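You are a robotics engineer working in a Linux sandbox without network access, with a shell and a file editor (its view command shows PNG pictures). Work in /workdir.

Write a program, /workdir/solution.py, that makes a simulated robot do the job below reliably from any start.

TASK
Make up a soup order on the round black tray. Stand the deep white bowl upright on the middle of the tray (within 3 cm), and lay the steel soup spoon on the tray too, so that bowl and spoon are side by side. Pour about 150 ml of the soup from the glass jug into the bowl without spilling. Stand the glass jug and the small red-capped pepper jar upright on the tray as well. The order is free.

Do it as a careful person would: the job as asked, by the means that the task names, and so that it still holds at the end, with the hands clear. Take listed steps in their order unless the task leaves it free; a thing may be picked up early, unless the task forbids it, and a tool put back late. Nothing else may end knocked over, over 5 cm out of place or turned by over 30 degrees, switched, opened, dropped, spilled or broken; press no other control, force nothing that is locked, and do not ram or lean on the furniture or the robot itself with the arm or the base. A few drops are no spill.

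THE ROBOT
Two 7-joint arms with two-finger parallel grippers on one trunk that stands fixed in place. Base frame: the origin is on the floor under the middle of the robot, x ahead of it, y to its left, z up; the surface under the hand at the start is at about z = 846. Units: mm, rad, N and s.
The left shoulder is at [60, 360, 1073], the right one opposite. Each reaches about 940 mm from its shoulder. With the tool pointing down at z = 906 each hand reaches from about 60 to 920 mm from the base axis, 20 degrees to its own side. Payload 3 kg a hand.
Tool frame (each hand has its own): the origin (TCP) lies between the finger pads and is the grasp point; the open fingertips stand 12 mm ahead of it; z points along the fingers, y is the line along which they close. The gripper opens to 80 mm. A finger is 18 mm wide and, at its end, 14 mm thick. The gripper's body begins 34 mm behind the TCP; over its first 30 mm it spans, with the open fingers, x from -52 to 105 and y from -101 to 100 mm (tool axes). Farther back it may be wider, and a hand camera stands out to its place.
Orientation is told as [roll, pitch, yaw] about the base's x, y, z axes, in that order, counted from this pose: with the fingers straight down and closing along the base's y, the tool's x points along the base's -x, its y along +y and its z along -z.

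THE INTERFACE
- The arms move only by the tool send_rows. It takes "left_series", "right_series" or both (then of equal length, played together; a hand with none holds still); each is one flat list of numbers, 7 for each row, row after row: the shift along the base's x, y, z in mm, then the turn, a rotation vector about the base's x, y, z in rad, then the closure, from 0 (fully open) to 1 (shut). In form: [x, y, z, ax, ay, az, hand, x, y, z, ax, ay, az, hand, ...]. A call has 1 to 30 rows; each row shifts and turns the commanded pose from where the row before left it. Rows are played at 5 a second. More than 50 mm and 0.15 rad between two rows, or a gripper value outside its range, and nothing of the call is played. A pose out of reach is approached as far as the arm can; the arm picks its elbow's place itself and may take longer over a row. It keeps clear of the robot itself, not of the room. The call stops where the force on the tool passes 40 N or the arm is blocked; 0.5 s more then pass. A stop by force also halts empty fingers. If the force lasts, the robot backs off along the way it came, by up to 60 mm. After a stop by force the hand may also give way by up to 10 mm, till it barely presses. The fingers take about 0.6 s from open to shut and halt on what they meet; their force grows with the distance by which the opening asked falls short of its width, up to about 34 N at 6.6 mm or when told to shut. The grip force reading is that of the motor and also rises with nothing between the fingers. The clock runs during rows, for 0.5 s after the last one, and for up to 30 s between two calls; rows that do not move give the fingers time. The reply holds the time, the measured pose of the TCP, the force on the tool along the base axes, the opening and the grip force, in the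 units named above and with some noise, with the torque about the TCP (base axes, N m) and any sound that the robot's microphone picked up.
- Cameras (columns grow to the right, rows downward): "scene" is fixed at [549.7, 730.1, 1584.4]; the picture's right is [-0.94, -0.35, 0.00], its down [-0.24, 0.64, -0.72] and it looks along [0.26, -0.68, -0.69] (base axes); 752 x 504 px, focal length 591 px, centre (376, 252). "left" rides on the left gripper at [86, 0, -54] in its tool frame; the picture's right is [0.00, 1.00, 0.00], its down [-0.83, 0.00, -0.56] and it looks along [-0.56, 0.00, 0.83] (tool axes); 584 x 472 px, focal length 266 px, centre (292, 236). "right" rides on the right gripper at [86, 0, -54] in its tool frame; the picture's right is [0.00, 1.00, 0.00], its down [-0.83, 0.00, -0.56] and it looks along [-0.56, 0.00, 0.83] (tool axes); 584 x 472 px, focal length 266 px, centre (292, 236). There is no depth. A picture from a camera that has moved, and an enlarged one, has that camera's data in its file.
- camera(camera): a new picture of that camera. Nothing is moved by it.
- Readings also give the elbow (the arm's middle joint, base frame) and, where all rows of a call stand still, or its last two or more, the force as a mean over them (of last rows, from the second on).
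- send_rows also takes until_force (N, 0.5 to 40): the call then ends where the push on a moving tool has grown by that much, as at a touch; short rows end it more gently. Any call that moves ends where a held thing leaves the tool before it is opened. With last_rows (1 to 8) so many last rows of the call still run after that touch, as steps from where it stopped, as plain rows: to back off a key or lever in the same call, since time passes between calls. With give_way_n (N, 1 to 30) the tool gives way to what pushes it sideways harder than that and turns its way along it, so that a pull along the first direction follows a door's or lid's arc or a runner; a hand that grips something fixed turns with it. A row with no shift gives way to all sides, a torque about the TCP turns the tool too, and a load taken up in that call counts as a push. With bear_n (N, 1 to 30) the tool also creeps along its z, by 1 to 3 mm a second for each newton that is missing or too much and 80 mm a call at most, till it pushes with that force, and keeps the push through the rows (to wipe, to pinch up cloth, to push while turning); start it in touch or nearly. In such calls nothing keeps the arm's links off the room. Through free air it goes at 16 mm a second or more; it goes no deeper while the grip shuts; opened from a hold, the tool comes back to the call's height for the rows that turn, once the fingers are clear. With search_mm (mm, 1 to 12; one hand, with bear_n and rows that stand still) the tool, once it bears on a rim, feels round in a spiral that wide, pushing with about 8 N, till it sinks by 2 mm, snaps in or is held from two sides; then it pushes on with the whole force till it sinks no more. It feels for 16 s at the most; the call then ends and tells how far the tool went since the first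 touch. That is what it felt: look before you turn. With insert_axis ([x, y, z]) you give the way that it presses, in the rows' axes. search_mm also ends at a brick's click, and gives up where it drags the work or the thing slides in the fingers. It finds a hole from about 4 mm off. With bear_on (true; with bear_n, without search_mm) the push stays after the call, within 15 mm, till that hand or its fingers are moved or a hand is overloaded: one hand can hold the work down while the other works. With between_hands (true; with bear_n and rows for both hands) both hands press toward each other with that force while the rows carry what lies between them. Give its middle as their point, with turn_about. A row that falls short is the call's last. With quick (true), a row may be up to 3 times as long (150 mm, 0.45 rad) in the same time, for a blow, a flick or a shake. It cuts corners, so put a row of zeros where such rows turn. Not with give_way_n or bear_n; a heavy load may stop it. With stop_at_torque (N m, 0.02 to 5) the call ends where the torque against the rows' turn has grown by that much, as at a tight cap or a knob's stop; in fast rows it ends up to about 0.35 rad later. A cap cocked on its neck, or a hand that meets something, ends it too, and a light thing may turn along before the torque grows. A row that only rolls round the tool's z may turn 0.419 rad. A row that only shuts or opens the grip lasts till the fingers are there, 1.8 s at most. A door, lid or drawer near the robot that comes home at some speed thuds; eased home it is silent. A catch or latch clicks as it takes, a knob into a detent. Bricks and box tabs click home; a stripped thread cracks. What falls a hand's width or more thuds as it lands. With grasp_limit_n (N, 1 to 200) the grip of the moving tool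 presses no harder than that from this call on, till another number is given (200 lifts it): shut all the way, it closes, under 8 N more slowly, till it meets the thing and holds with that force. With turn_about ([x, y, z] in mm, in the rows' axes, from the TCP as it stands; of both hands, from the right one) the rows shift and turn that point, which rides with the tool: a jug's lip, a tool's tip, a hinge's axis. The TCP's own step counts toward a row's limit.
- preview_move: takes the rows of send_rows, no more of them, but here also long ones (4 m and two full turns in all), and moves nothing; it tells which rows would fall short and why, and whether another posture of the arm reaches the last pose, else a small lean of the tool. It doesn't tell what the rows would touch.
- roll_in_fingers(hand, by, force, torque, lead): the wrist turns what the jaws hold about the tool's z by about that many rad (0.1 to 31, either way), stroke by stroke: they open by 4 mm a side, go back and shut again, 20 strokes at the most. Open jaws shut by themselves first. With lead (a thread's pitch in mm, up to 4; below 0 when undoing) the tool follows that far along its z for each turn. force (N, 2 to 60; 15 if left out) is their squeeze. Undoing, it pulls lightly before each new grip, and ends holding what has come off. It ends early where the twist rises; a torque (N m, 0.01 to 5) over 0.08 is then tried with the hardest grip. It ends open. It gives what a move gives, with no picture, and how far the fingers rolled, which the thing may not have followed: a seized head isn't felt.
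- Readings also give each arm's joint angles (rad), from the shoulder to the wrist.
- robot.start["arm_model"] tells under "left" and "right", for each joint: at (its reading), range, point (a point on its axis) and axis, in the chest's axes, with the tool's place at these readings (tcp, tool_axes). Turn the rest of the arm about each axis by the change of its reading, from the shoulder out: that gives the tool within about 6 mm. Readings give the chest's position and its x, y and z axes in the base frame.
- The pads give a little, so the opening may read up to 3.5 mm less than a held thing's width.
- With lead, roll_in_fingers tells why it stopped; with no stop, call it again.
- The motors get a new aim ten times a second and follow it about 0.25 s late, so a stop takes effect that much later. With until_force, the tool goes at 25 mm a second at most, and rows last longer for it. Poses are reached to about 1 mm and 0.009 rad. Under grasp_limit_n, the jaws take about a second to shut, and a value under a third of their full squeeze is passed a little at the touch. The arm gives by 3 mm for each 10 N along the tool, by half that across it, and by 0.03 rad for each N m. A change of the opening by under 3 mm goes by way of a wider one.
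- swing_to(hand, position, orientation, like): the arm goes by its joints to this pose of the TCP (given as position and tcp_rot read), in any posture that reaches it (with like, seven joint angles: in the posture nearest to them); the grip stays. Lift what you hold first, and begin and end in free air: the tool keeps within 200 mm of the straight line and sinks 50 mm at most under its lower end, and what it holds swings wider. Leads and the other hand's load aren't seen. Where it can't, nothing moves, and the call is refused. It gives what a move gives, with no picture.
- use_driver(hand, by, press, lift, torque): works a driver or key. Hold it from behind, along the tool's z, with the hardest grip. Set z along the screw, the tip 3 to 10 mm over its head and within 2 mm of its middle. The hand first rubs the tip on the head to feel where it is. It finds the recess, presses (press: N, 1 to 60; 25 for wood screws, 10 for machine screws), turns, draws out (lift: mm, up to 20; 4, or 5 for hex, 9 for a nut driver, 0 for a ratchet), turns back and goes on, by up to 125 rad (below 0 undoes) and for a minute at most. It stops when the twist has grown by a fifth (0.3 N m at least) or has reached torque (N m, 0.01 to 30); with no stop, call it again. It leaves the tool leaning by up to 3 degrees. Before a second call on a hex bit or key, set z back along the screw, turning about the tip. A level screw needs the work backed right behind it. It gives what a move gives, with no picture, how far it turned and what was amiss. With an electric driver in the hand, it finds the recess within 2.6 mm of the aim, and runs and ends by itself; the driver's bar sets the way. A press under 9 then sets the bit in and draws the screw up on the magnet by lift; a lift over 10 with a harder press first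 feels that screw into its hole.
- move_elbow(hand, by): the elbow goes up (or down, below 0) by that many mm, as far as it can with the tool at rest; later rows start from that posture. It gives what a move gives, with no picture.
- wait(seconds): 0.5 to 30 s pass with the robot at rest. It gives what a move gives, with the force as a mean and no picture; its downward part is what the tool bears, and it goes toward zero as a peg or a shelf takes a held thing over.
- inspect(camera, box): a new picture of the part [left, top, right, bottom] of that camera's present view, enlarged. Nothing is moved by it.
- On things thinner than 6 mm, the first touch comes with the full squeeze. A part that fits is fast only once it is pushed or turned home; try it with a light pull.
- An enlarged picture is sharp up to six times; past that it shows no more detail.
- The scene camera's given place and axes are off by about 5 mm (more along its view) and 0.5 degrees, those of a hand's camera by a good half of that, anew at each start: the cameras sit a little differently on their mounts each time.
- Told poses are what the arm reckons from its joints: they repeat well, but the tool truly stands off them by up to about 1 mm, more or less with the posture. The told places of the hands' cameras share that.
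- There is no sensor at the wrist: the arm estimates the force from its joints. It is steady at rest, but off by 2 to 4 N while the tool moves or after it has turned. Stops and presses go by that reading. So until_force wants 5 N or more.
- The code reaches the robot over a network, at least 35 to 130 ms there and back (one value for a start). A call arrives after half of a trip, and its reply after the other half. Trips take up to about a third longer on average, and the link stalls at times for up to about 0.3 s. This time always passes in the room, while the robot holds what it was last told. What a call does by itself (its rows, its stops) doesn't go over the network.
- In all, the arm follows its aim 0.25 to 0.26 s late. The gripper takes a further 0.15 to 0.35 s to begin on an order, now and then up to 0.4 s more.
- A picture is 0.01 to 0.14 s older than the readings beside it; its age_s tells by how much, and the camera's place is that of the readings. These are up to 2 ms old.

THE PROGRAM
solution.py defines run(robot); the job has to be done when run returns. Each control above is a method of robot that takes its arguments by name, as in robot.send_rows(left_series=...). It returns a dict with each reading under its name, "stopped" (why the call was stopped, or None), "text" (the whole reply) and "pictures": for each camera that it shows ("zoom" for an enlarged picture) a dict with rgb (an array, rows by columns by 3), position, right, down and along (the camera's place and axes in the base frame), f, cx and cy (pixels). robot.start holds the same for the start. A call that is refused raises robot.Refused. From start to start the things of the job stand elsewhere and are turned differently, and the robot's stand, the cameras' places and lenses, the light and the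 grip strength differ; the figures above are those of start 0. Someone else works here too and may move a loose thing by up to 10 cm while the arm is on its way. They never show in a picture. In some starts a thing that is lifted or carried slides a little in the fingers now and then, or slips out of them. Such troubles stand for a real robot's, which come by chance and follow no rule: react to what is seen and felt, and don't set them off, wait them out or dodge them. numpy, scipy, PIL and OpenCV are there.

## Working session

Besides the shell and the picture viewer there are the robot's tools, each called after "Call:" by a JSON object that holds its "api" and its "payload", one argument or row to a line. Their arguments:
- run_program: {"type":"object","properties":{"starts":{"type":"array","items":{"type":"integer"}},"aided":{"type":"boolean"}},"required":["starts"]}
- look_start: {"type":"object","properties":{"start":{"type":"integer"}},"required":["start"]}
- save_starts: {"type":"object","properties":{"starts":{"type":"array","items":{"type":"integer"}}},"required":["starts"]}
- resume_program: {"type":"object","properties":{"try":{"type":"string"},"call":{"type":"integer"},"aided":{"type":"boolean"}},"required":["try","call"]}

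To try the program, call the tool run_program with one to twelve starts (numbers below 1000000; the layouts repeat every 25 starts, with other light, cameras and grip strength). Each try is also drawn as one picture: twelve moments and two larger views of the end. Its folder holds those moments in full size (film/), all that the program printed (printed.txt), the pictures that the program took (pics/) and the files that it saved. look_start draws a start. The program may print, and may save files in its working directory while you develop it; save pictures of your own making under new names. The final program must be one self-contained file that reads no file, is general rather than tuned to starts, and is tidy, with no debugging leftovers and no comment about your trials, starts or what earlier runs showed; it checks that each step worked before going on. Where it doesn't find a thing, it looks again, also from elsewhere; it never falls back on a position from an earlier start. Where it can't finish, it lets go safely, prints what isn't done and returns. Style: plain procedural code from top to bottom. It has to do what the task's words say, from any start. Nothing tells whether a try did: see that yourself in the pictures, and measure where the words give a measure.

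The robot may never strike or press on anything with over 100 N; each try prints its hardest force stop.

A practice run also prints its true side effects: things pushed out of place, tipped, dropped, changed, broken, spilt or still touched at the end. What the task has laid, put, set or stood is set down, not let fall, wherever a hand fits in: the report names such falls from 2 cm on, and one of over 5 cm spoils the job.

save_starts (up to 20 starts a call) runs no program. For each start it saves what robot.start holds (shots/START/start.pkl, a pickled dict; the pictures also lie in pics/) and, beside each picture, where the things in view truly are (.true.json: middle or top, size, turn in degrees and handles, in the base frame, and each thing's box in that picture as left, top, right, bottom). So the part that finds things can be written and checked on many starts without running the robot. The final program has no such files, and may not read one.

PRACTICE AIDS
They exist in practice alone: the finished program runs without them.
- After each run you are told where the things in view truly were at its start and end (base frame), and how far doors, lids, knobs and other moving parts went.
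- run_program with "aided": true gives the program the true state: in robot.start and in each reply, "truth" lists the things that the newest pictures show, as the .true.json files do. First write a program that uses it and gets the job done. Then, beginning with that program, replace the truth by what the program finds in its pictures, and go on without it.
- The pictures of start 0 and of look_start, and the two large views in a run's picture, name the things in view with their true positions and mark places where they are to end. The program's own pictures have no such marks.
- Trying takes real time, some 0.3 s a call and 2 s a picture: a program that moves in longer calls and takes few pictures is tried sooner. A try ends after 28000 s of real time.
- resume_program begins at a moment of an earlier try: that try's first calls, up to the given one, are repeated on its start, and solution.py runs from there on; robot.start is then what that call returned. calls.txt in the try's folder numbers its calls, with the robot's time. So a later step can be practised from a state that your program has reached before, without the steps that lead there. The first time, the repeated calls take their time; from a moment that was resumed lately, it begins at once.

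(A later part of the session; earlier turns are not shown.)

View /workdir/v/scene0.png

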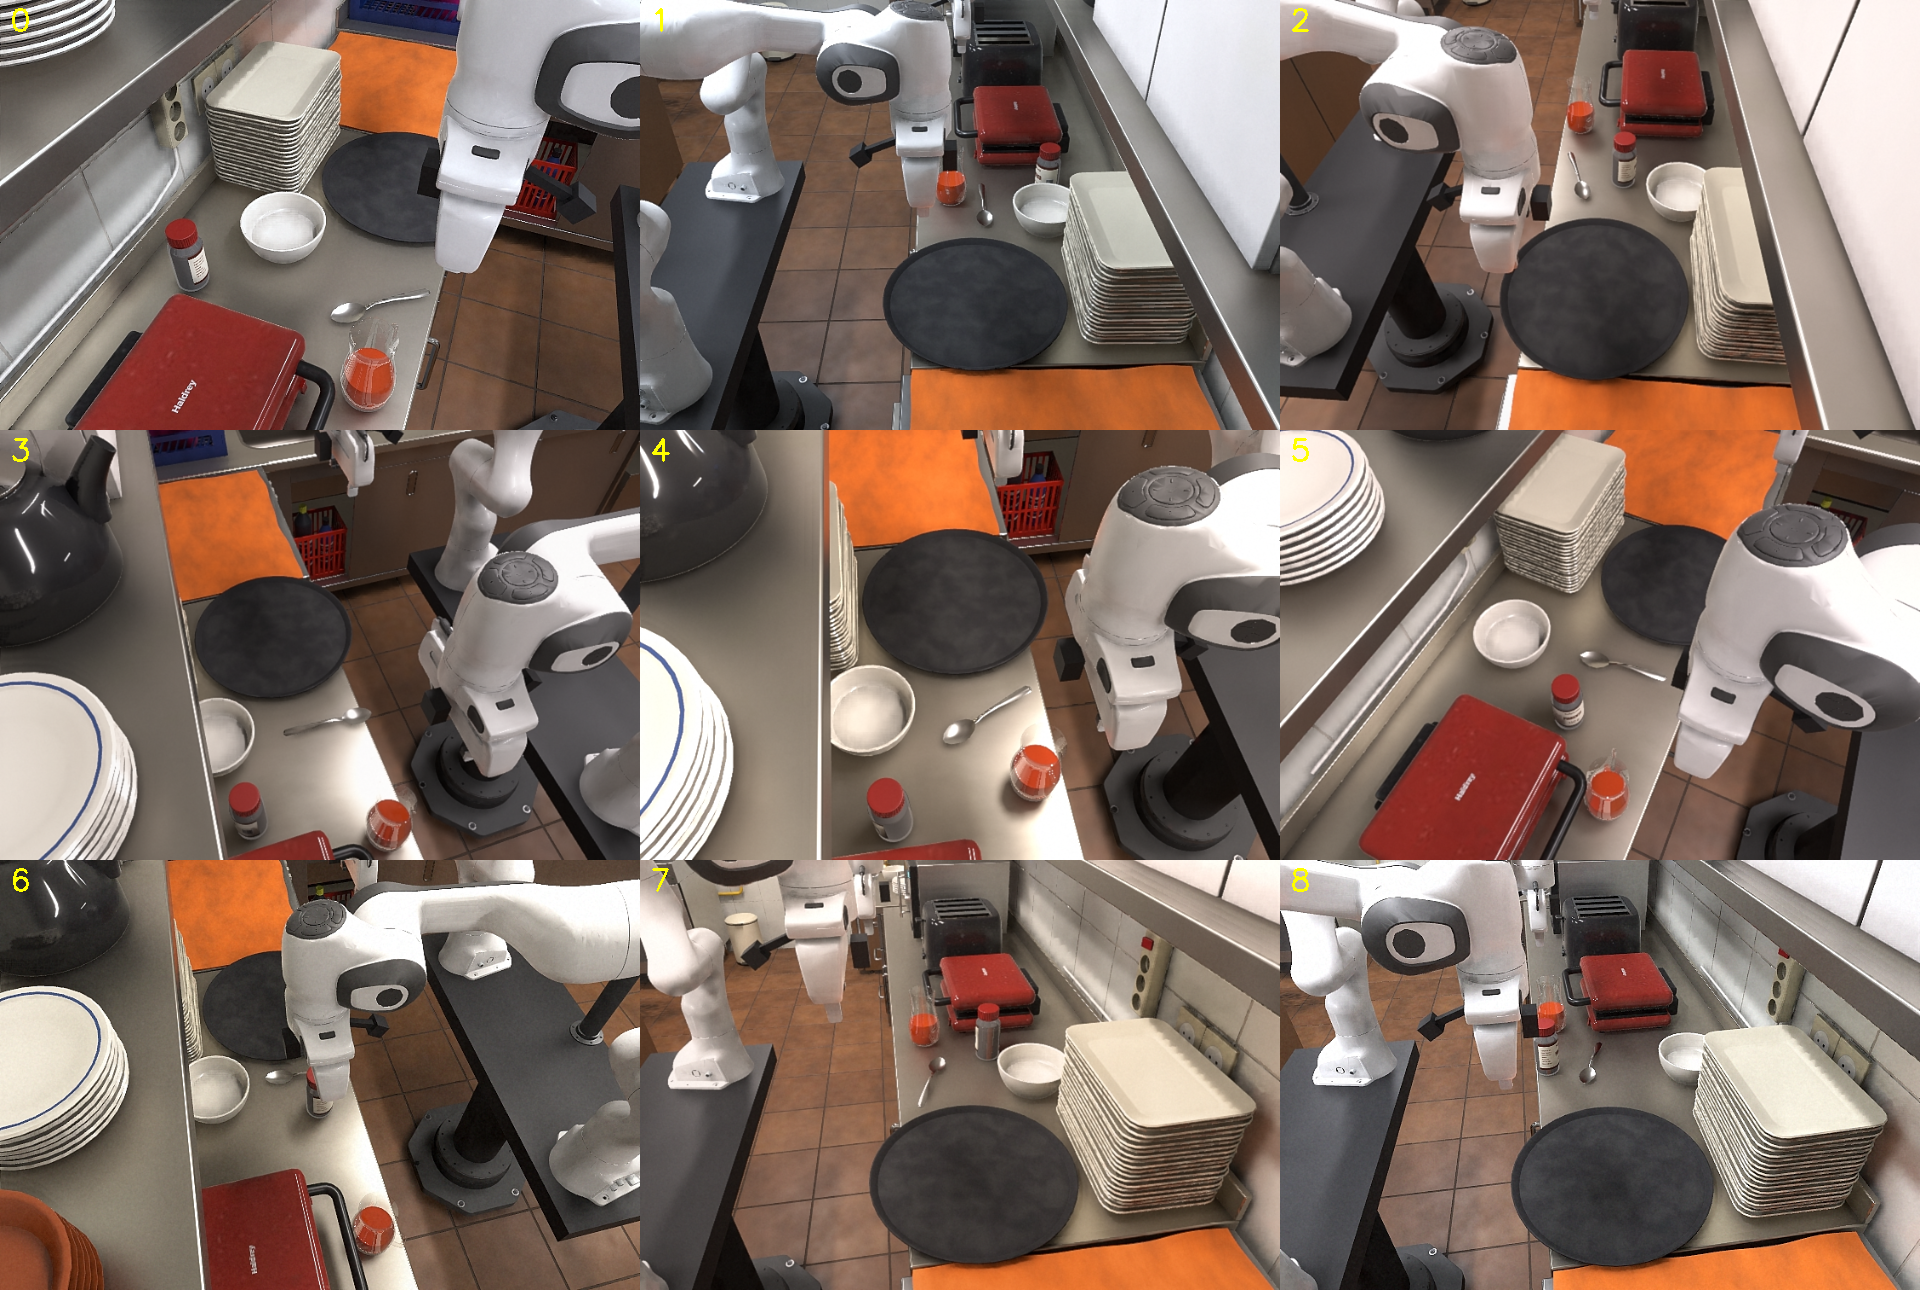

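View /workdir/v/scene1.png

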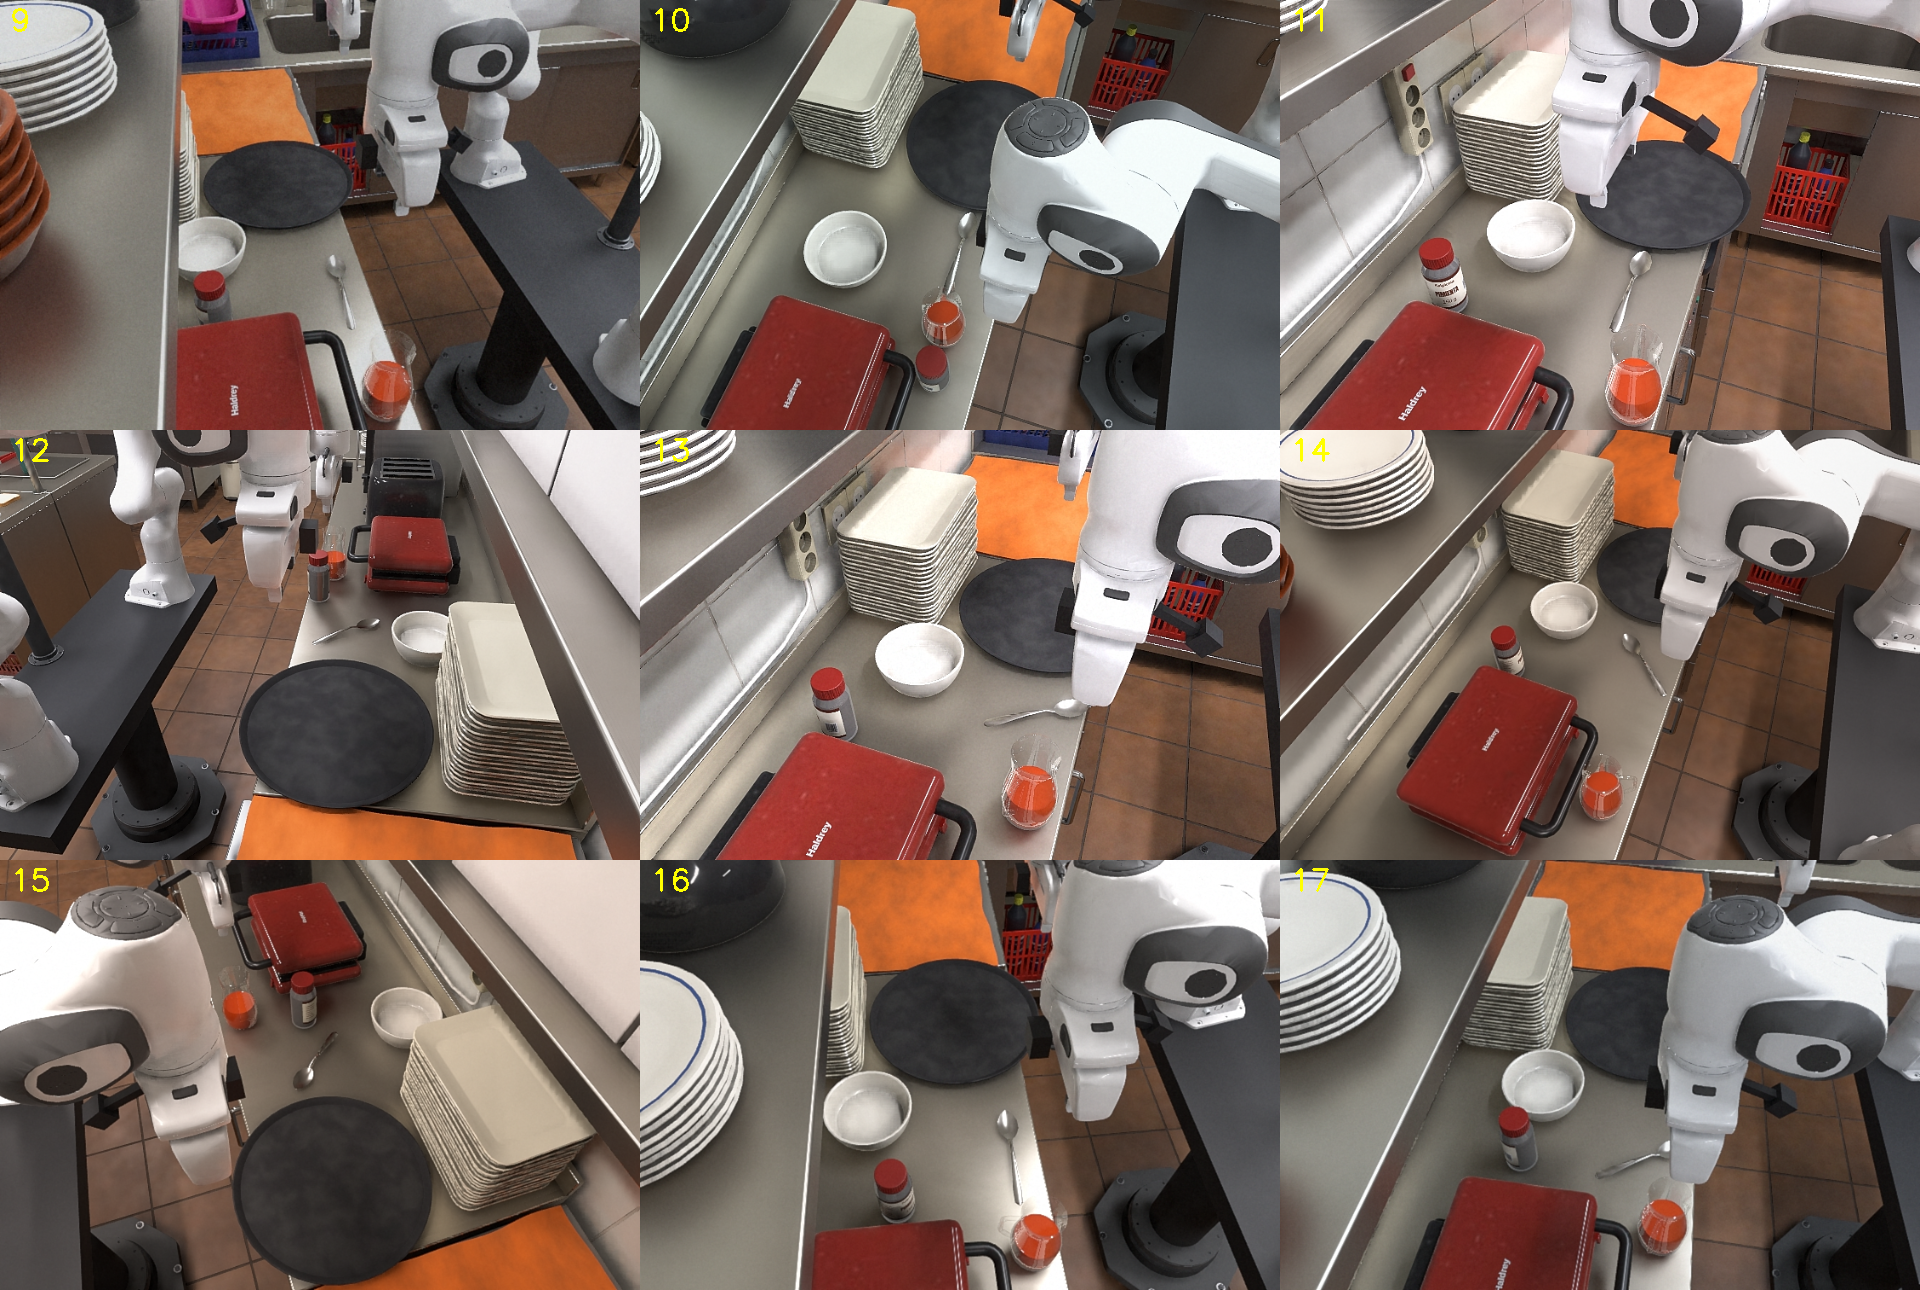

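View /workdir/v/scene2.png

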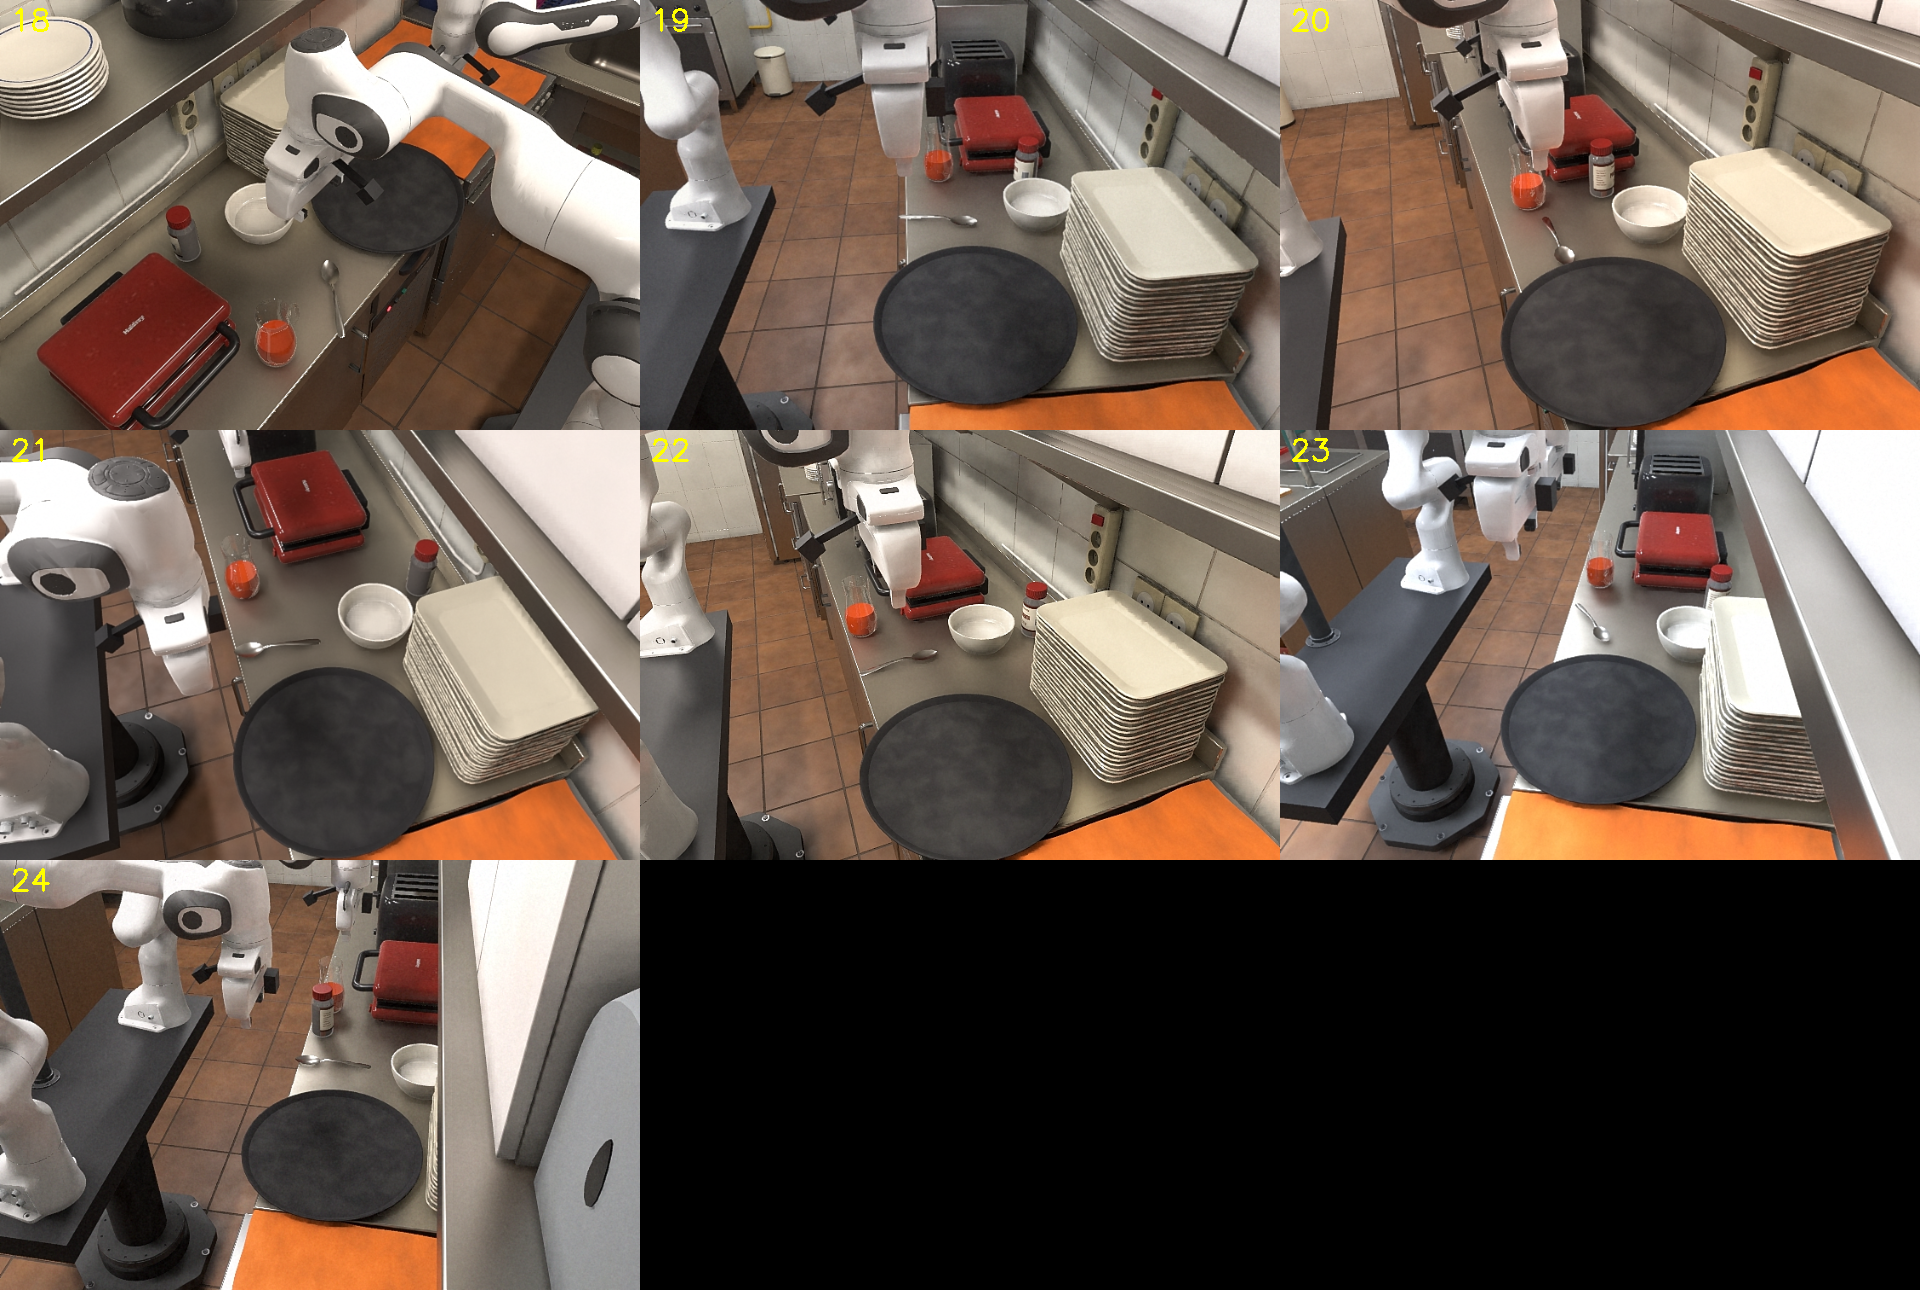

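```bash
cd /workdir; cat > truth.py <<'E'
import json,pickle,sys
def truth(i):
    T={}
    for c in ['scene','left','right']:
        for t in json.load(open(f'shots/{i}/pics/000_{c}.true.json'))['things']:
            T.setdefault(t['name'],t).setdefault('cams',set()).add(c[0])
    return T
if __name__=='__main__':
  for n in ['deep bowl','round serving tray','soup spoon','small glass jug','spice jar']:
    print(n)
    for i in range(25):
        t=truth(i).get(n)
        print(i, t and (t['centre'],t['size'],t['yaw'],t['tilt'],t['foot_top_z'],''.join(sorted(t['cams']))))
  for i in range(25):
    d=pickle.load(open(f'shots/{i}/start.pkl','rb'))
    print(i,d['left_position'],d['right_position'],d['chest position'],d['pictures']['scene']['position'],d['pictures']['scene']['f'],d['pictures']['left']['f'],[(n,t['centre']) for n,t in truth(i).items() if n not in ['deep bowl','round serving tray','soup spoon','small glass jug','spice jar']])
E
python3 truth.py
```

```text
deep bowl
0 ([855.0, 104.0, 883.0], [170.0, 170.0, 66.0], -90.0, 0, [850.0, 916.0], 'lrs')
1 ([855.0, 4.0, 883.0], [170.0, 170.0, 66.0], -90.0, 0, [850.0, 916.0], 'lrs')
2 ([855.0, -46.0, 883.0], [170.0, 170.0, 66.0], -90.0, 0, [850.0, 916.0], 'lrs')
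3 ([855.0, 54.0, 883.0], [170.0, 170.0, 66.0], -90.0, 0, [850.0, 916.0], 'lrs')
4 ([855.0, 4.0, 883.0], [170.0, 170.0, 66.0], -90.0, 0, [850.0, 916.0], 'lrs')
5 ([938.0, 70.0, 883.0], [170.0, 170.0, 66.0], 166.0, 0, [850.0, 916.0], 'lrs')
6 ([855.0, 54.0, 883.0], [170.0, 170.0, 66.0], -90.0, 0, [850.0, 916.0], 'lrs')
7 ([855.0, 4.0, 883.0], [170.0, 170.0, 66.0], -90.0, 0, [850.0, 916.0], 'lrs')
8 ([922.0, 52.0, 883.0], [170.0, 170.0, 66.0], -2.0, 0, [850.0, 916.0], 'lrs')
9 ([855.0, 4.0, 883.0], [170.0, 170.0, 66.0], -90.0, 0, [850.0, 916.0], 'lrs')
10 ([862.0, 165.0, 883.0], [170.0, 170.0, 66.0], -64.0, 0, [850.0, 916.0], 'lrs')
11 ([855.0, 4.0, 883.0], [170.0, 170.0, 66.0], -90.0, 0, [850.0, 916.0], 'lrs')
12 ([855.0, 4.0, 883.0], [170.0, 170.0, 66.0], -90.0, 0, [850.0, 916.0], 'lrs')
13 ([855.0, 104.0, 883.0], [170.0, 170.0, 66.0], -90.0, 0, [850.0, 916.0], 'lrs')
14 ([855.0, 54.0, 883.0], [170.0, 170.0, 66.0], -90.0, 0, [850.0, 916.0], 'lrs')
15 ([962.0, 109.0, 883.0], [170.0, 170.0, 66.0], -88.0, 0, [850.0, 916.0], 'lrs')
16 ([855.0, 4.0, 883.0], [170.0, 170.0, 66.0], -90.0, 0, [850.0, 916.0], 'lrs')
17 ([905.0, 4.0, 883.0], [170.0, 170.0, 66.0], -90.0, 0, [850.0, 916.0], 'lrs')
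18 ([855.0, 204.0, 883.0], [170.0, 170.0, 66.0], -90.0, 0, [850.0, 916.0], 'lrs')
19 ([909.0, 93.0, 883.0], [170.0, 170.0, 66.0], -86.0, 0, [850.0, 916.0], 'lrs')
20 ([855.0, 4.0, 883.0], [170.0, 170.0, 66.0], -90.0, 0, [850.0, 916.0], 'lrs')
21 ([805.0, -246.0, 883.0], [170.0, 170.0, 66.0], -90.0, 0, [850.0, 916.0], 'lrs')
22 ([806.0, -141.0, 883.0], [170.0, 170.0, 66.0], -1.0, 0, [850.0, 916.0], 'lrs')
23 ([855.0, -46.0, 883.0], [170.0, 170.0, 66.0], -90.0, 0, [850.0, 916.0], 'lrs')
24 ([855.0, 4.0, 883.0], [170.0, 170.0, 66.0], -90.0, 0, [850.0, 916.0], 'lrs')
round serving tray
0 ([670.0, -155.0, 859.0], [385.0, 375.0, 18.0], -90.0, 0, [850.0, 868.0], 'lrs')
1 ([670.0, -255.0, 859.0], [385.0, 375.0, 18.0], -90.0, 0, [850.0, 868.0], 'lrs')
2 ([670.0, -305.0, 859.0], [385.0, 375.0, 18.0], -90.0, 0, [850.0, 868.0], 'lrs')
3 ([670.0, -205.0, 859.0], [385.0, 375.0, 18.0], -90.0, 0, [850.0, 868.0], 'lrs')
4 ([670.0, -255.0, 859.0], [385.0, 375.0, 18.0], -90.0, 0, [850.0, 868.0], 'lrs')
5 ([670.0, -255.0, 859.0], [385.0, 375.0, 18.0], -90.0, 0, [850.0, 868.0], 'lrs')
6 ([670.0, -205.0, 859.0], [385.0, 375.0, 18.0], -90.0, 0, [850.0, 868.0], 'lrs')
7 ([670.0, -255.0, 859.0], [385.0, 375.0, 18.0], -90.0, 0, [850.0, 868.0], 'lrs')
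8 ([670.0, -255.0, 859.0], [385.0, 375.0, 18.0], -90.0, 0, [850.0, 868.0], 'lrs')
9 ([670.0, -255.0, 859.0], [385.0, 375.0, 18.0], -90.0, 0, [850.0, 868.0], 'lrs')
10 ([670.0, -205.0, 859.0], [385.0, 375.0, 18.0], -90.0, 0, [850.0, 868.0], 'lrs')
11 ([670.0, -255.0, 859.0], [385.0, 375.0, 18.0], -90.0, 0, [850.0, 868.0], 'lrs')
12 ([670.0, -255.0, 859.0], [385.0, 375.0, 18.0], -90.0, 0, [850.0, 868.0], 'lrs')
13 ([670.0, -155.0, 859.0], [385.0, 375.0, 18.0], -90.0, 0, [850.0, 868.0], 'lrs')
14 ([670.0, -205.0, 859.0], [385.0, 375.0, 18.0], -90.0, 0, [850.0, 868.0], 'lrs')
15 ([670.0, -205.0, 859.0], [385.0, 375.0, 18.0], -90.0, 0, [850.0, 868.0], 'lrs')
16 ([670.0, -255.0, 859.0], [385.0, 375.0, 18.0], -90.0, 0, [850.0, 868.0], 'lrs')
17 ([720.0, -255.0, 859.0], [385.0, 375.0, 18.0], -90.0, 0, [850.0, 868.0], 'lrs')
18 ([670.0, -55.0, 859.0], [385.0, 375.0, 18.0], -90.0, 0, [850.0, 868.0], 'lrs')
19 ([720.0, -205.0, 859.0], [385.0, 375.0, 18.0], -90.0, 0, [850.0, 868.0], 'lrs')
20 ([670.0, -255.0, 859.0], [385.0, 375.0, 18.0], -90.0, 0, [850.0, 868.0], 'lrs')
21 ([620.0, -505.0, 859.0], [385.0, 375.0, 18.0], -90.0, 0, [850.0, 868.0], 'lrs')
22 ([620.0, -505.0, 859.0], [385.0, 375.0, 18.0], -90.0, 0, [850.0, 868.0], 'lrs')
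23 ([670.0, -305.0, 859.0], [385.0, 375.0, 18.0], -90.0, 0, [850.0, 868.0], 'lrs')
24 ([670.0, -255.0, 859.0], [385.0, 375.0, 18.0], -90.0, 0, [850.0, 868.0], 'lrs')
soup spoon
0 ([633.0, 184.0, 858.0], [194.0, 38.0, 16.0], 40.0, 0, [850.0, 866.0], 'lrs')
1 ([709.0, 85.0, 858.0], [194.0, 38.0, 16.0], -91.0, 0, [850.0, 866.0], 'lrs')
2 ([601.0, 44.0, 858.0], [194.0, 38.0, 16.0], -73.0, 0, [850.0, 866.0], 'lrs')
3 ([621.0, 67.0, 858.0], [194.0, 38.0, 16.0], 177.0, 0, [850.0, 866.0], 'lrs')
4 ([647.0, 16.0, 858.0], [194.0, 38.0, 16.0], 27.0, 0, [850.0, 866.0], 'lrs')
5 ([698.0, 21.0, 858.0], [194.0, 38.0, 16.0], 9.0, 0, [850.0, 866.0], 'lrs')
6 ([641.0, 33.0, 858.0], [194.0, 38.0, 16.0], -6.0, 0, [850.0, 866.0], 'lrs')
7 ([623.0, 55.0, 858.0], [194.0, 38.0, 16.0], 70.0, 0, [850.0, 866.0], 'lrs')
8 ([687.0, 128.0, 858.0], [194.0, 38.0, 16.0], -110.0, 0, [850.0, 866.0], 'lrs')
9 ([597.0, 131.0, 858.0], [194.0, 38.0, 16.0], -92.0, 0, [850.0, 866.0], 'lrs')
10 ([650.0, 85.0, 858.0], [194.0, 38.0, 16.0], -90.0, 0, [850.0, 866.0], 'lrs')
11 ([650.0, 35.0, 858.0], [194.0, 38.0, 16.0], -90.0, 0, [850.0, 866.0], 'lrs')
12 ([665.0, 60.0, 858.0], [194.0, 38.0, 16.0], 36.0, 0, [850.0, 866.0], 'lrs')
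13 ([623.0, 127.0, 858.0], [194.0, 38.0, 16.0], -150.0, 0, [850.0, 866.0], 'lrs')
14 ([629.0, 104.0, 858.0], [194.0, 38.0, 16.0], -42.0, 0, [850.0, 866.0], 'lrs')
15 ([736.0, 89.0, 858.0], [194.0, 38.0, 16.0], -137.0, 0, [850.0, 866.0], 'lrs')
16 ([594.0, 99.0, 858.0], [194.0, 38.0, 16.0], -91.0, 0, [850.0, 866.0], 'lrs')
17 ([690.0, 119.0, 858.0], [194.0, 38.0, 16.0], -151.0, 0, [850.0, 866.0], 'lrs')
18 ([598.0, 264.0, 858.0], [194.0, 38.0, 16.0], -45.0, 0, [850.0, 866.0], 'lrs')
19 ([669.0, 107.0, 858.0], [194.0, 38.0, 16.0], -15.0, 0, [850.0, 866.0], 'lrs')
20 ([650.0, 35.0, 858.0], [194.0, 38.0, 16.0], -90.0, 0, [850.0, 866.0], 'lrs')
21 ([584.0, -228.0, 858.0], [194.0, 38.0, 16.0], 172.0, 0, [850.0, 866.0], 'lrs')
22 ([589.0, -153.0, 858.0], [194.0, 38.0, 16.0], 3.0, 0, [850.0, 866.0], 'lrs')
23 ([608.0, 26.0, 858.0], [194.0, 38.0, 16.0], -58.0, 0, [850.0, 866.0], 'lrs')
24 ([628.0, 52.0, 858.0], [194.0, 38.0, 16.0], -178.0, 0, [850.0, 866.0], 'lrs')
small glass jug
0 ([608.0, 338.0, 924.0], [106.0, 84.0, 148.0], -112.0, 0, [850.0, 998.0], 'lrs')
1 ([625.0, 102.0, 924.0], [106.0, 84.0, 148.0], -100.0, 0, [850.0, 998.0], 'lrs')
2 ([599.0, 239.0, 924.0], [106.0, 84.0, 148.0], -55.0, 0, [850.0, 998.0], 'lrs')
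3 ([589.0, 301.0, 924.0], [106.0, 84.0, 148.0], -87.0, 0, [850.0, 998.0], 'lrs')
4 ([592.0, 158.0, 924.0], [106.0, 84.0, 148.0], 100.0, 0, [850.0, 998.0], 'lrs')
5 ([614.0, 284.0, 924.0], [106.0, 84.0, 148.0], -77.0, 0, [850.0, 998.0], 'lrs')
6 ([592.0, 437.0, 924.0], [106.0, 84.0, 148.0], 127.0, 0, [850.0, 998.0], 'lrs')
7 ([631.0, 234.0, 924.0], [106.0, 84.0, 148.0], -63.0, 0, [850.0, 998.0], 'lrs')
8 ([594.0, 327.0, 924.0], [106.0, 84.0, 148.0], 107.0, 0, [850.0, 998.0], 'lrs')
9 ([584.0, 392.0, 924.0], [106.0, 84.0, 148.0], 106.0, 0, [850.0, 998.0], 'lrs')
10 ([630.0, 239.0, 924.0], [106.0, 84.0, 148.0], -90.0, 0, [850.0, 998.0], 'lrs')
11 ([581.0, 234.0, 924.0], [106.0, 84.0, 148.0], -84.0, 0, [850.0, 998.0], 'lrs')
12 ([601.0, 334.0, 924.0], [106.0, 84.0, 148.0], -90.0, 0, [850.0, 998.0], 'lrs')
13 ([598.0, 320.0, 924.0], [106.0, 84.0, 148.0], 67.0, 0, [850.0, 998.0], 'lrs')
14 ([593.0, 439.0, 924.0], [106.0, 84.0, 148.0], -155.0, 0, [850.0, 998.0], 'lrs')
15 ([598.0, 273.0, 924.0], [106.0, 84.0, 148.0], 104.0, 0, [850.0, 998.0], 'lrs')
16 ([598.0, 273.0, 924.0], [106.0, 84.0, 148.0], -13.0, 0, [850.0, 998.0], 'lrs')
17 ([651.0, 270.0, 924.0], [106.0, 84.0, 148.0], 71.0, 0, [850.0, 998.0], 'lrs')
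18 ([613.0, 427.0, 924.0], [106.0, 84.0, 148.0], -98.0, 0, [850.0, 998.0], 'lrs')
19 ([683.0, 322.0, 924.0], [106.0, 84.0, 148.0], 99.0, 0, [850.0, 998.0], 'lrs')
20 ([630.0, 189.0, 924.0], [106.0, 84.0, 148.0], -90.0, 0, [850.0, 998.0], 'lrs')
21 ([547.0, -48.0, 924.0], [106.0, 84.0, 148.0], -108.0, 0, [850.0, 998.0], 'lrs')
22 ([535.0, 33.0, 924.0], [106.0, 84.0, 148.0], 97.0, 0, [850.0, 998.0], 'lrs')
23 ([611.0, 214.0, 924.0], [106.0, 84.0, 148.0], -64.0, 0, [850.0, 998.0], 'lrs')
24 ([582.0, 303.0, 924.0], [106.0, 84.0, 148.0], -94.0, 0, [850.0, 998.0], 'lrs')
spice jar
0 ([977.0, 251.0, 917.0], [60.0, 60.0, 135.0], -20.0, 0, [850.0, 985.0], 'lrs')
1 ([877.0, 139.0, 917.0], [60.0, 60.0, 135.0], -78.0, 0, [850.0, 985.0], 'lrs')
2 ([719.0, 32.0, 917.0], [60.0, 60.0, 135.0], 97.0, 0, [850.0, 985.0], 'lrs')
3 ([820.0, 224.0, 917.0], [60.0, 60.0, 135.0], 79.0, 0, [850.0, 985.0], 'lrs')
4 ([827.0, 185.0, 917.0], [60.0, 60.0, 135.0], 42.0, 0, [850.0, 985.0], 'lrs')
5 ([752.0, 173.0, 917.0], [60.0, 60.0, 135.0], -131.0, 0, [850.0, 985.0], 'lrs')
6 ([631.0, 124.0, 917.0], [60.0, 60.0, 135.0], -97.0, 0, [850.0, 985.0], 'lrs')
7 ([779.0, 150.0, 917.0], [60.0, 60.0, 135.0], 176.0, 0, [850.0, 985.0], 'lrs')
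8 ([571.0, 118.0, 917.0], [60.0, 60.0, 135.0], 82.0, 0, [850.0, 985.0], 'lrs')
9 ([845.0, 181.0, 917.0], [60.0, 60.0, 135.0], 42.0, 0, [850.0, 985.0], 'lrs')
10 ([620.0, 340.0, 918.0], [60.0, 60.0, 135.0], 97.0, 0, [850.0, 985.0], 'lrs')
11 ([938.0, 169.0, 917.0], [60.0, 60.0, 135.0], -139.0, 0, [850.0, 985.0], 'lrs')
12 ([573.0, 220.0, 917.0], [60.0, 60.0, 135.0], -171.0, 0, [850.0, 985.0], 'lrs')
13 ([939.0, 272.0, 917.0], [60.0, 60.0, 135.0], 113.0, 0, [850.0, 985.0], 'lrs')
14 ([912.0, 235.0, 917.0], [60.0, 60.0, 135.0], -68.0, 0, [850.0, 985.0], 'lrs')
15 ([746.0, 217.0, 917.0], [60.0, 60.0, 135.0], 99.0, 0, [850.0, 985.0], 'lrs')
16 ([809.0, 180.0, 917.0], [60.0, 60.0, 135.0], -126.0, 0, [850.0, 985.0], 'lrs')
17 ([919.0, 148.0, 917.0], [60.0, 60.0, 135.0], 69.0, 0, [850.0, 985.0], 'lrs')
18 ([942.0, 366.0, 917.0], [60.0, 60.0, 135.0], 88.0, 0, [850.0, 985.0], 'lrs')
19 ([915.0, 243.0, 917.0], [60.0, 60.0, 135.0], -97.0, 0, [850.0, 985.0], 'lrs')
20 ([812.0, 191.0, 917.0], [60.0, 60.0, 135.0], 61.0, 0, [850.0, 985.0], 'lrs')
21 ([956.0, -162.0, 917.0], [60.0, 60.0, 135.0], 130.0, 0, [850.0, 985.0], 'lrs')
22 ([951.0, -147.0, 917.0], [60.0, 60.0, 135.0], -88.0, 0, [850.0, 985.0], 'lrs')
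23 ([924.0, 104.0, 917.0], [60.0, 60.0, 135.0], 62.0, 0, [850.0, 985.0], 'lrs')
24 ([579.0, 192.0, 917.0], [60.0, 60.0, 135.0], 118.0, 0, [850.0, 985.0], 'lrs')
0 [539.8, 319.8, 1207.1] [612.9, -262.0, 1194.2] [0.0, -0.2, 1072.9] [ 549.7  730.1 1584.4] 591.1 266.2 [('sandwich press switch', [699.0, 390.0, 878.0]), ('oblong plate', [971.0, -150.0, 1053.0]), ('sandwich press plate', [813.0, 500.0, 943.0])]
1 [656.0, 233.9, 1227.0] [577.2, -362.0, 1204.3] [0.1, 0.1, 1072.9] [  614.  -1126.9  1739.9] 692.4 266.2 [('sandwich press switch', [699.0, 290.0, 878.0]), ('sandwich press plate', [813.0, 400.0, 943.0]), ('sandwich press', [836.0, 400.0, 884.0]), ('oblong plate', [972.0, -249.0, 1053.0]), ('stove kettle', [965.0, 15.0, 1490.0])]
2 [643.1, 180.8, 1230.9] [569.5, -404.1, 1146.3] [0.0, -0.1, 1073.1] [ 709.2 -817.  1642.9] 529.4 266.2 [('sandwich press switch', [699.0, 240.0, 878.0]), ('sandwich press plate', [813.0, 350.0, 943.0]), ('oblong plate', [971.0, -300.0, 1053.0]), ('sandwich press', [836.0, 350.0, 884.0])]
3 [509.8, 279.2, 1160.8] [503.0, -221.5, 1246.8] [-0.0, -0.1, 1073.0] [ 793.3  543.6 1761.4] 564.9 266.2 [('sandwich press switch', [699.0, 340.0, 878.0]), ('sandwich press plate', [813.0, 450.0, 943.0])]
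4 [557.9, 154.7, 1174.3] [607.2, -241.9, 1202.1] [-0.0, 0.0, 1073.2] [ 754.4  450.7 1728.3] 637.2 266.2 [('sandwich press switch', [699.0, 290.0, 878.0]), ('oblong plate', [971.0, -250.0, 1053.0]), ('sandwich press plate', [813.0, 400.0, 943.0])]
5 [506.2, 236.2, 1229.0] [534.7, -265.6, 1254.6] [-0.2, -0.0, 1073.0] [ 529.8  513.7 1742.1] 551.4 266.2 [('sandwich press switch', [699.0, 290.0, 878.0])]
6 [654.9, 223.7, 1167.9] [492.7, -170.6, 1221.3] [0.1, -0.1, 1073.0] [ 750.1  675.4 1808.1] 575.2 266.2 [('sandwich press switch', [699.0, 340.0, 878.0]), ('sandwich press plate', [813.0, 450.0, 943.0]), ('sandwich press', [836.0, 450.0, 884.0]), ('side plate', [971.0, 351.0, 1388.0]), ('stove kettle', [965.0, 65.0, 1490.0])]
7 [516.2, 234.1, 1181.0] [476.9, -230.2, 1220.3] [-0.0, -0.1, 1073.0] [ 560.  -852.4 1504. ] 553.3 266.2 [('sandwich press switch', [699.0, 290.0, 878.0]), ('sandwich press plate', [813.0, 400.0, 943.0])]
8 [578.4, 243.2, 1155.3] [505.3, -261.8, 1149.2] [0.1, -0.0, 1073.2] [ 552.9 -835.2 1545.2] 540.9 266.2 [('sandwich press switch', [699.0, 290.0, 878.0]), ('sandwich press plate', [813.0, 400.0, 943.0]), ('sandwich press', [836.0, 400.0, 884.0])]
9 [560.7, 234.2, 1179.6] [530.7, -229.2, 1222.8] [0.0, 0.1, 1073.0] [ 782.3  792.  1614.7] 590.1 266.2 [('sandwich press switch', [699.0, 290.0, 878.0]), ('sandwich press plate', [813.0, 400.0, 943.0]), ('sandwich press', [836.0, 400.0, 884.0])]
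10 [528.5, 221.8, 1195.1] [613.7, -226.3, 1170.9] [0.0, -0.1, 1072.9] [ 522.   497.7 1808.1] 580.2 266.2 [('sandwich press switch', [699.0, 340.0, 878.0]), ('oblong plate', [971.0, -200.0, 1053.0])]
11 [635.7, 176.3, 1215.5] [635.7, -272.5, 1219.2] [0.1, 0.1, 1073.1] [ 483.1  630.1 1559.4] 609.7 266.2 [('sandwich press switch', [699.0, 290.0, 878.0]), ('oblong plate', [972.0, -249.0, 1053.0]), ('sandwich press plate', [813.0, 400.0, 943.0]), ('side plate', [971.0, 301.0, 1388.0])]
12 [605.1, 182.4, 1148.4] [589.8, -292.3, 1208.6] [0.1, -0.1, 1073.0] [ 723.2 -861.5 1531.4] 528.7 266.2 [('sandwich press switch', [699.0, 290.0, 878.0]), ('sandwich press plate', [813.0, 400.0, 943.0]), ('sandwich press', [836.0, 400.0, 884.0]), ('oblong plate', [972.0, -249.0, 1053.0])]
13 [544.8, 286.6, 1166.9] [651.2, -156.4, 1162.1] [0.1, -0.0, 1073.0] [ 553.4  722.1 1587.8] 607.3 266.2 [('oblong plate', [971.0, -150.0, 1053.0]), ('sandwich press switch', [699.0, 390.0, 878.0])]
14 [536.7, 282.3, 1240.3] [655.7, -235.8, 1150.7] [-0.1, -0.2, 1072.9] [ 503.7  722.3 1730.1] 529.9 266.2 [('oblong plate', [972.0, -199.0, 1053.0])]
15 [590.3, 242.9, 1172.4] [488.5, -243.8, 1244.8] [0.0, 0.2, 1073.1] [ 524.6 -562.8 1730.1] 565.3 266.2 [('sandwich press switch', [699.0, 340.0, 878.0]), ('sandwich press plate', [813.0, 450.0, 943.0]), ('sandwich press', [836.0, 450.0, 884.0])]
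16 [571.4, 182.3, 1221.5] [512.7, -233.0, 1152.4] [0.1, 0.1, 1073.0] [ 732.8  560.2 1731.2] 617.3 266.2 [('sandwich press switch', [699.0, 290.0, 878.0]), ('sandwich press plate', [813.0, 400.0, 943.0]), ('side plate', [971.0, 301.0, 1388.0])]
17 [649.1, 259.6, 1191.0] [507.7, -244.4, 1231.2] [0.0, -0.0, 1072.9] [ 697.9  612.1 1689.6] 587.0 266.2 [('sandwich press switch', [749.0, 290.0, 878.0]), ('sandwich press plate', [863.0, 400.0, 943.0]), ('sandwich press', [886.0, 400.0, 884.0]), ('side plate', [1021.0, 301.0, 1388.0])]
18 [585.2, 335.4, 1250.7] [612.5, -147.6, 1155.5] [0.0, -0.1, 1073.0] [ 200.6  842.8 1935.9] 692.4 266.2 [('oblong plate', [971.0, -50.0, 1053.0]), ('sandwich press switch', [699.0, 490.0, 878.0])]
19 [545.2, 315.7, 1210.8] [613.9, -261.8, 1247.6] [0.0, 0.1, 1072.9] [ 630.3 -794.5 1517.9] 533.8 266.2 [('sandwich press switch', [749.0, 340.0, 878.0]), ('sandwich press plate', [863.0, 450.0, 943.0])]
20 [624.8, 192.1, 1169.4] [560.7, -233.9, 1220.8] [-0.1, -0.1, 1073.0] [ 446.1 -822.3 1511.4] 595.2 266.2 [('sandwich press switch', [699.0, 290.0, 878.0]), ('sandwich press plate', [813.0, 400.0, 943.0]), ('sandwich press', [836.0, 400.0, 884.0]), ('oblong plate', [971.0, -250.0, 1053.0])]
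21 [585.5, 15.2, 1174.4] [433.3, -420.6, 1169.9] [-0.0, 0.1, 1072.8] [ 485.8 -852.6 1732.3] 563.2 266.2 [('sandwich press switch', [649.0, 40.0, 878.0]), ('sandwich press plate', [763.0, 150.0, 943.0]), ('sandwich press', [786.0, 150.0, 884.0])]
22 [531.1, -0.7, 1257.0] [522.5, -462.9, 1229.7] [-0.1, -0.0, 1072.9] [  406.6 -1031.2  1521.4] 547.3 266.2 [('sandwich press switch', [649.0, 40.0, 878.0]), ('sandwich press plate', [763.0, 150.0, 943.0]), ('oblong plate', [922.0, -499.0, 1053.0])]
23 [509.5, 108.5, 1155.3] [556.5, -300.3, 1237.8] [0.0, -0.0, 1072.9] [ 747.6 -892.5 1523.5] 516.6 266.2 [('sandwich press plate', [813.0, 350.0, 943.0])]
24 [641.8, 188.4, 1158.7] [500.6, -187.6, 1150.1] [0.1, 0.1, 1073.1] [  782.7 -1129.   1756.5] 692.4 266.2 [('sandwich press switch', [699.0, 290.0, 878.0]), ('sandwich press plate', [813.0, 400.0, 943.0]), ('sandwich press', [836.0, 400.0, 884.0])]
```

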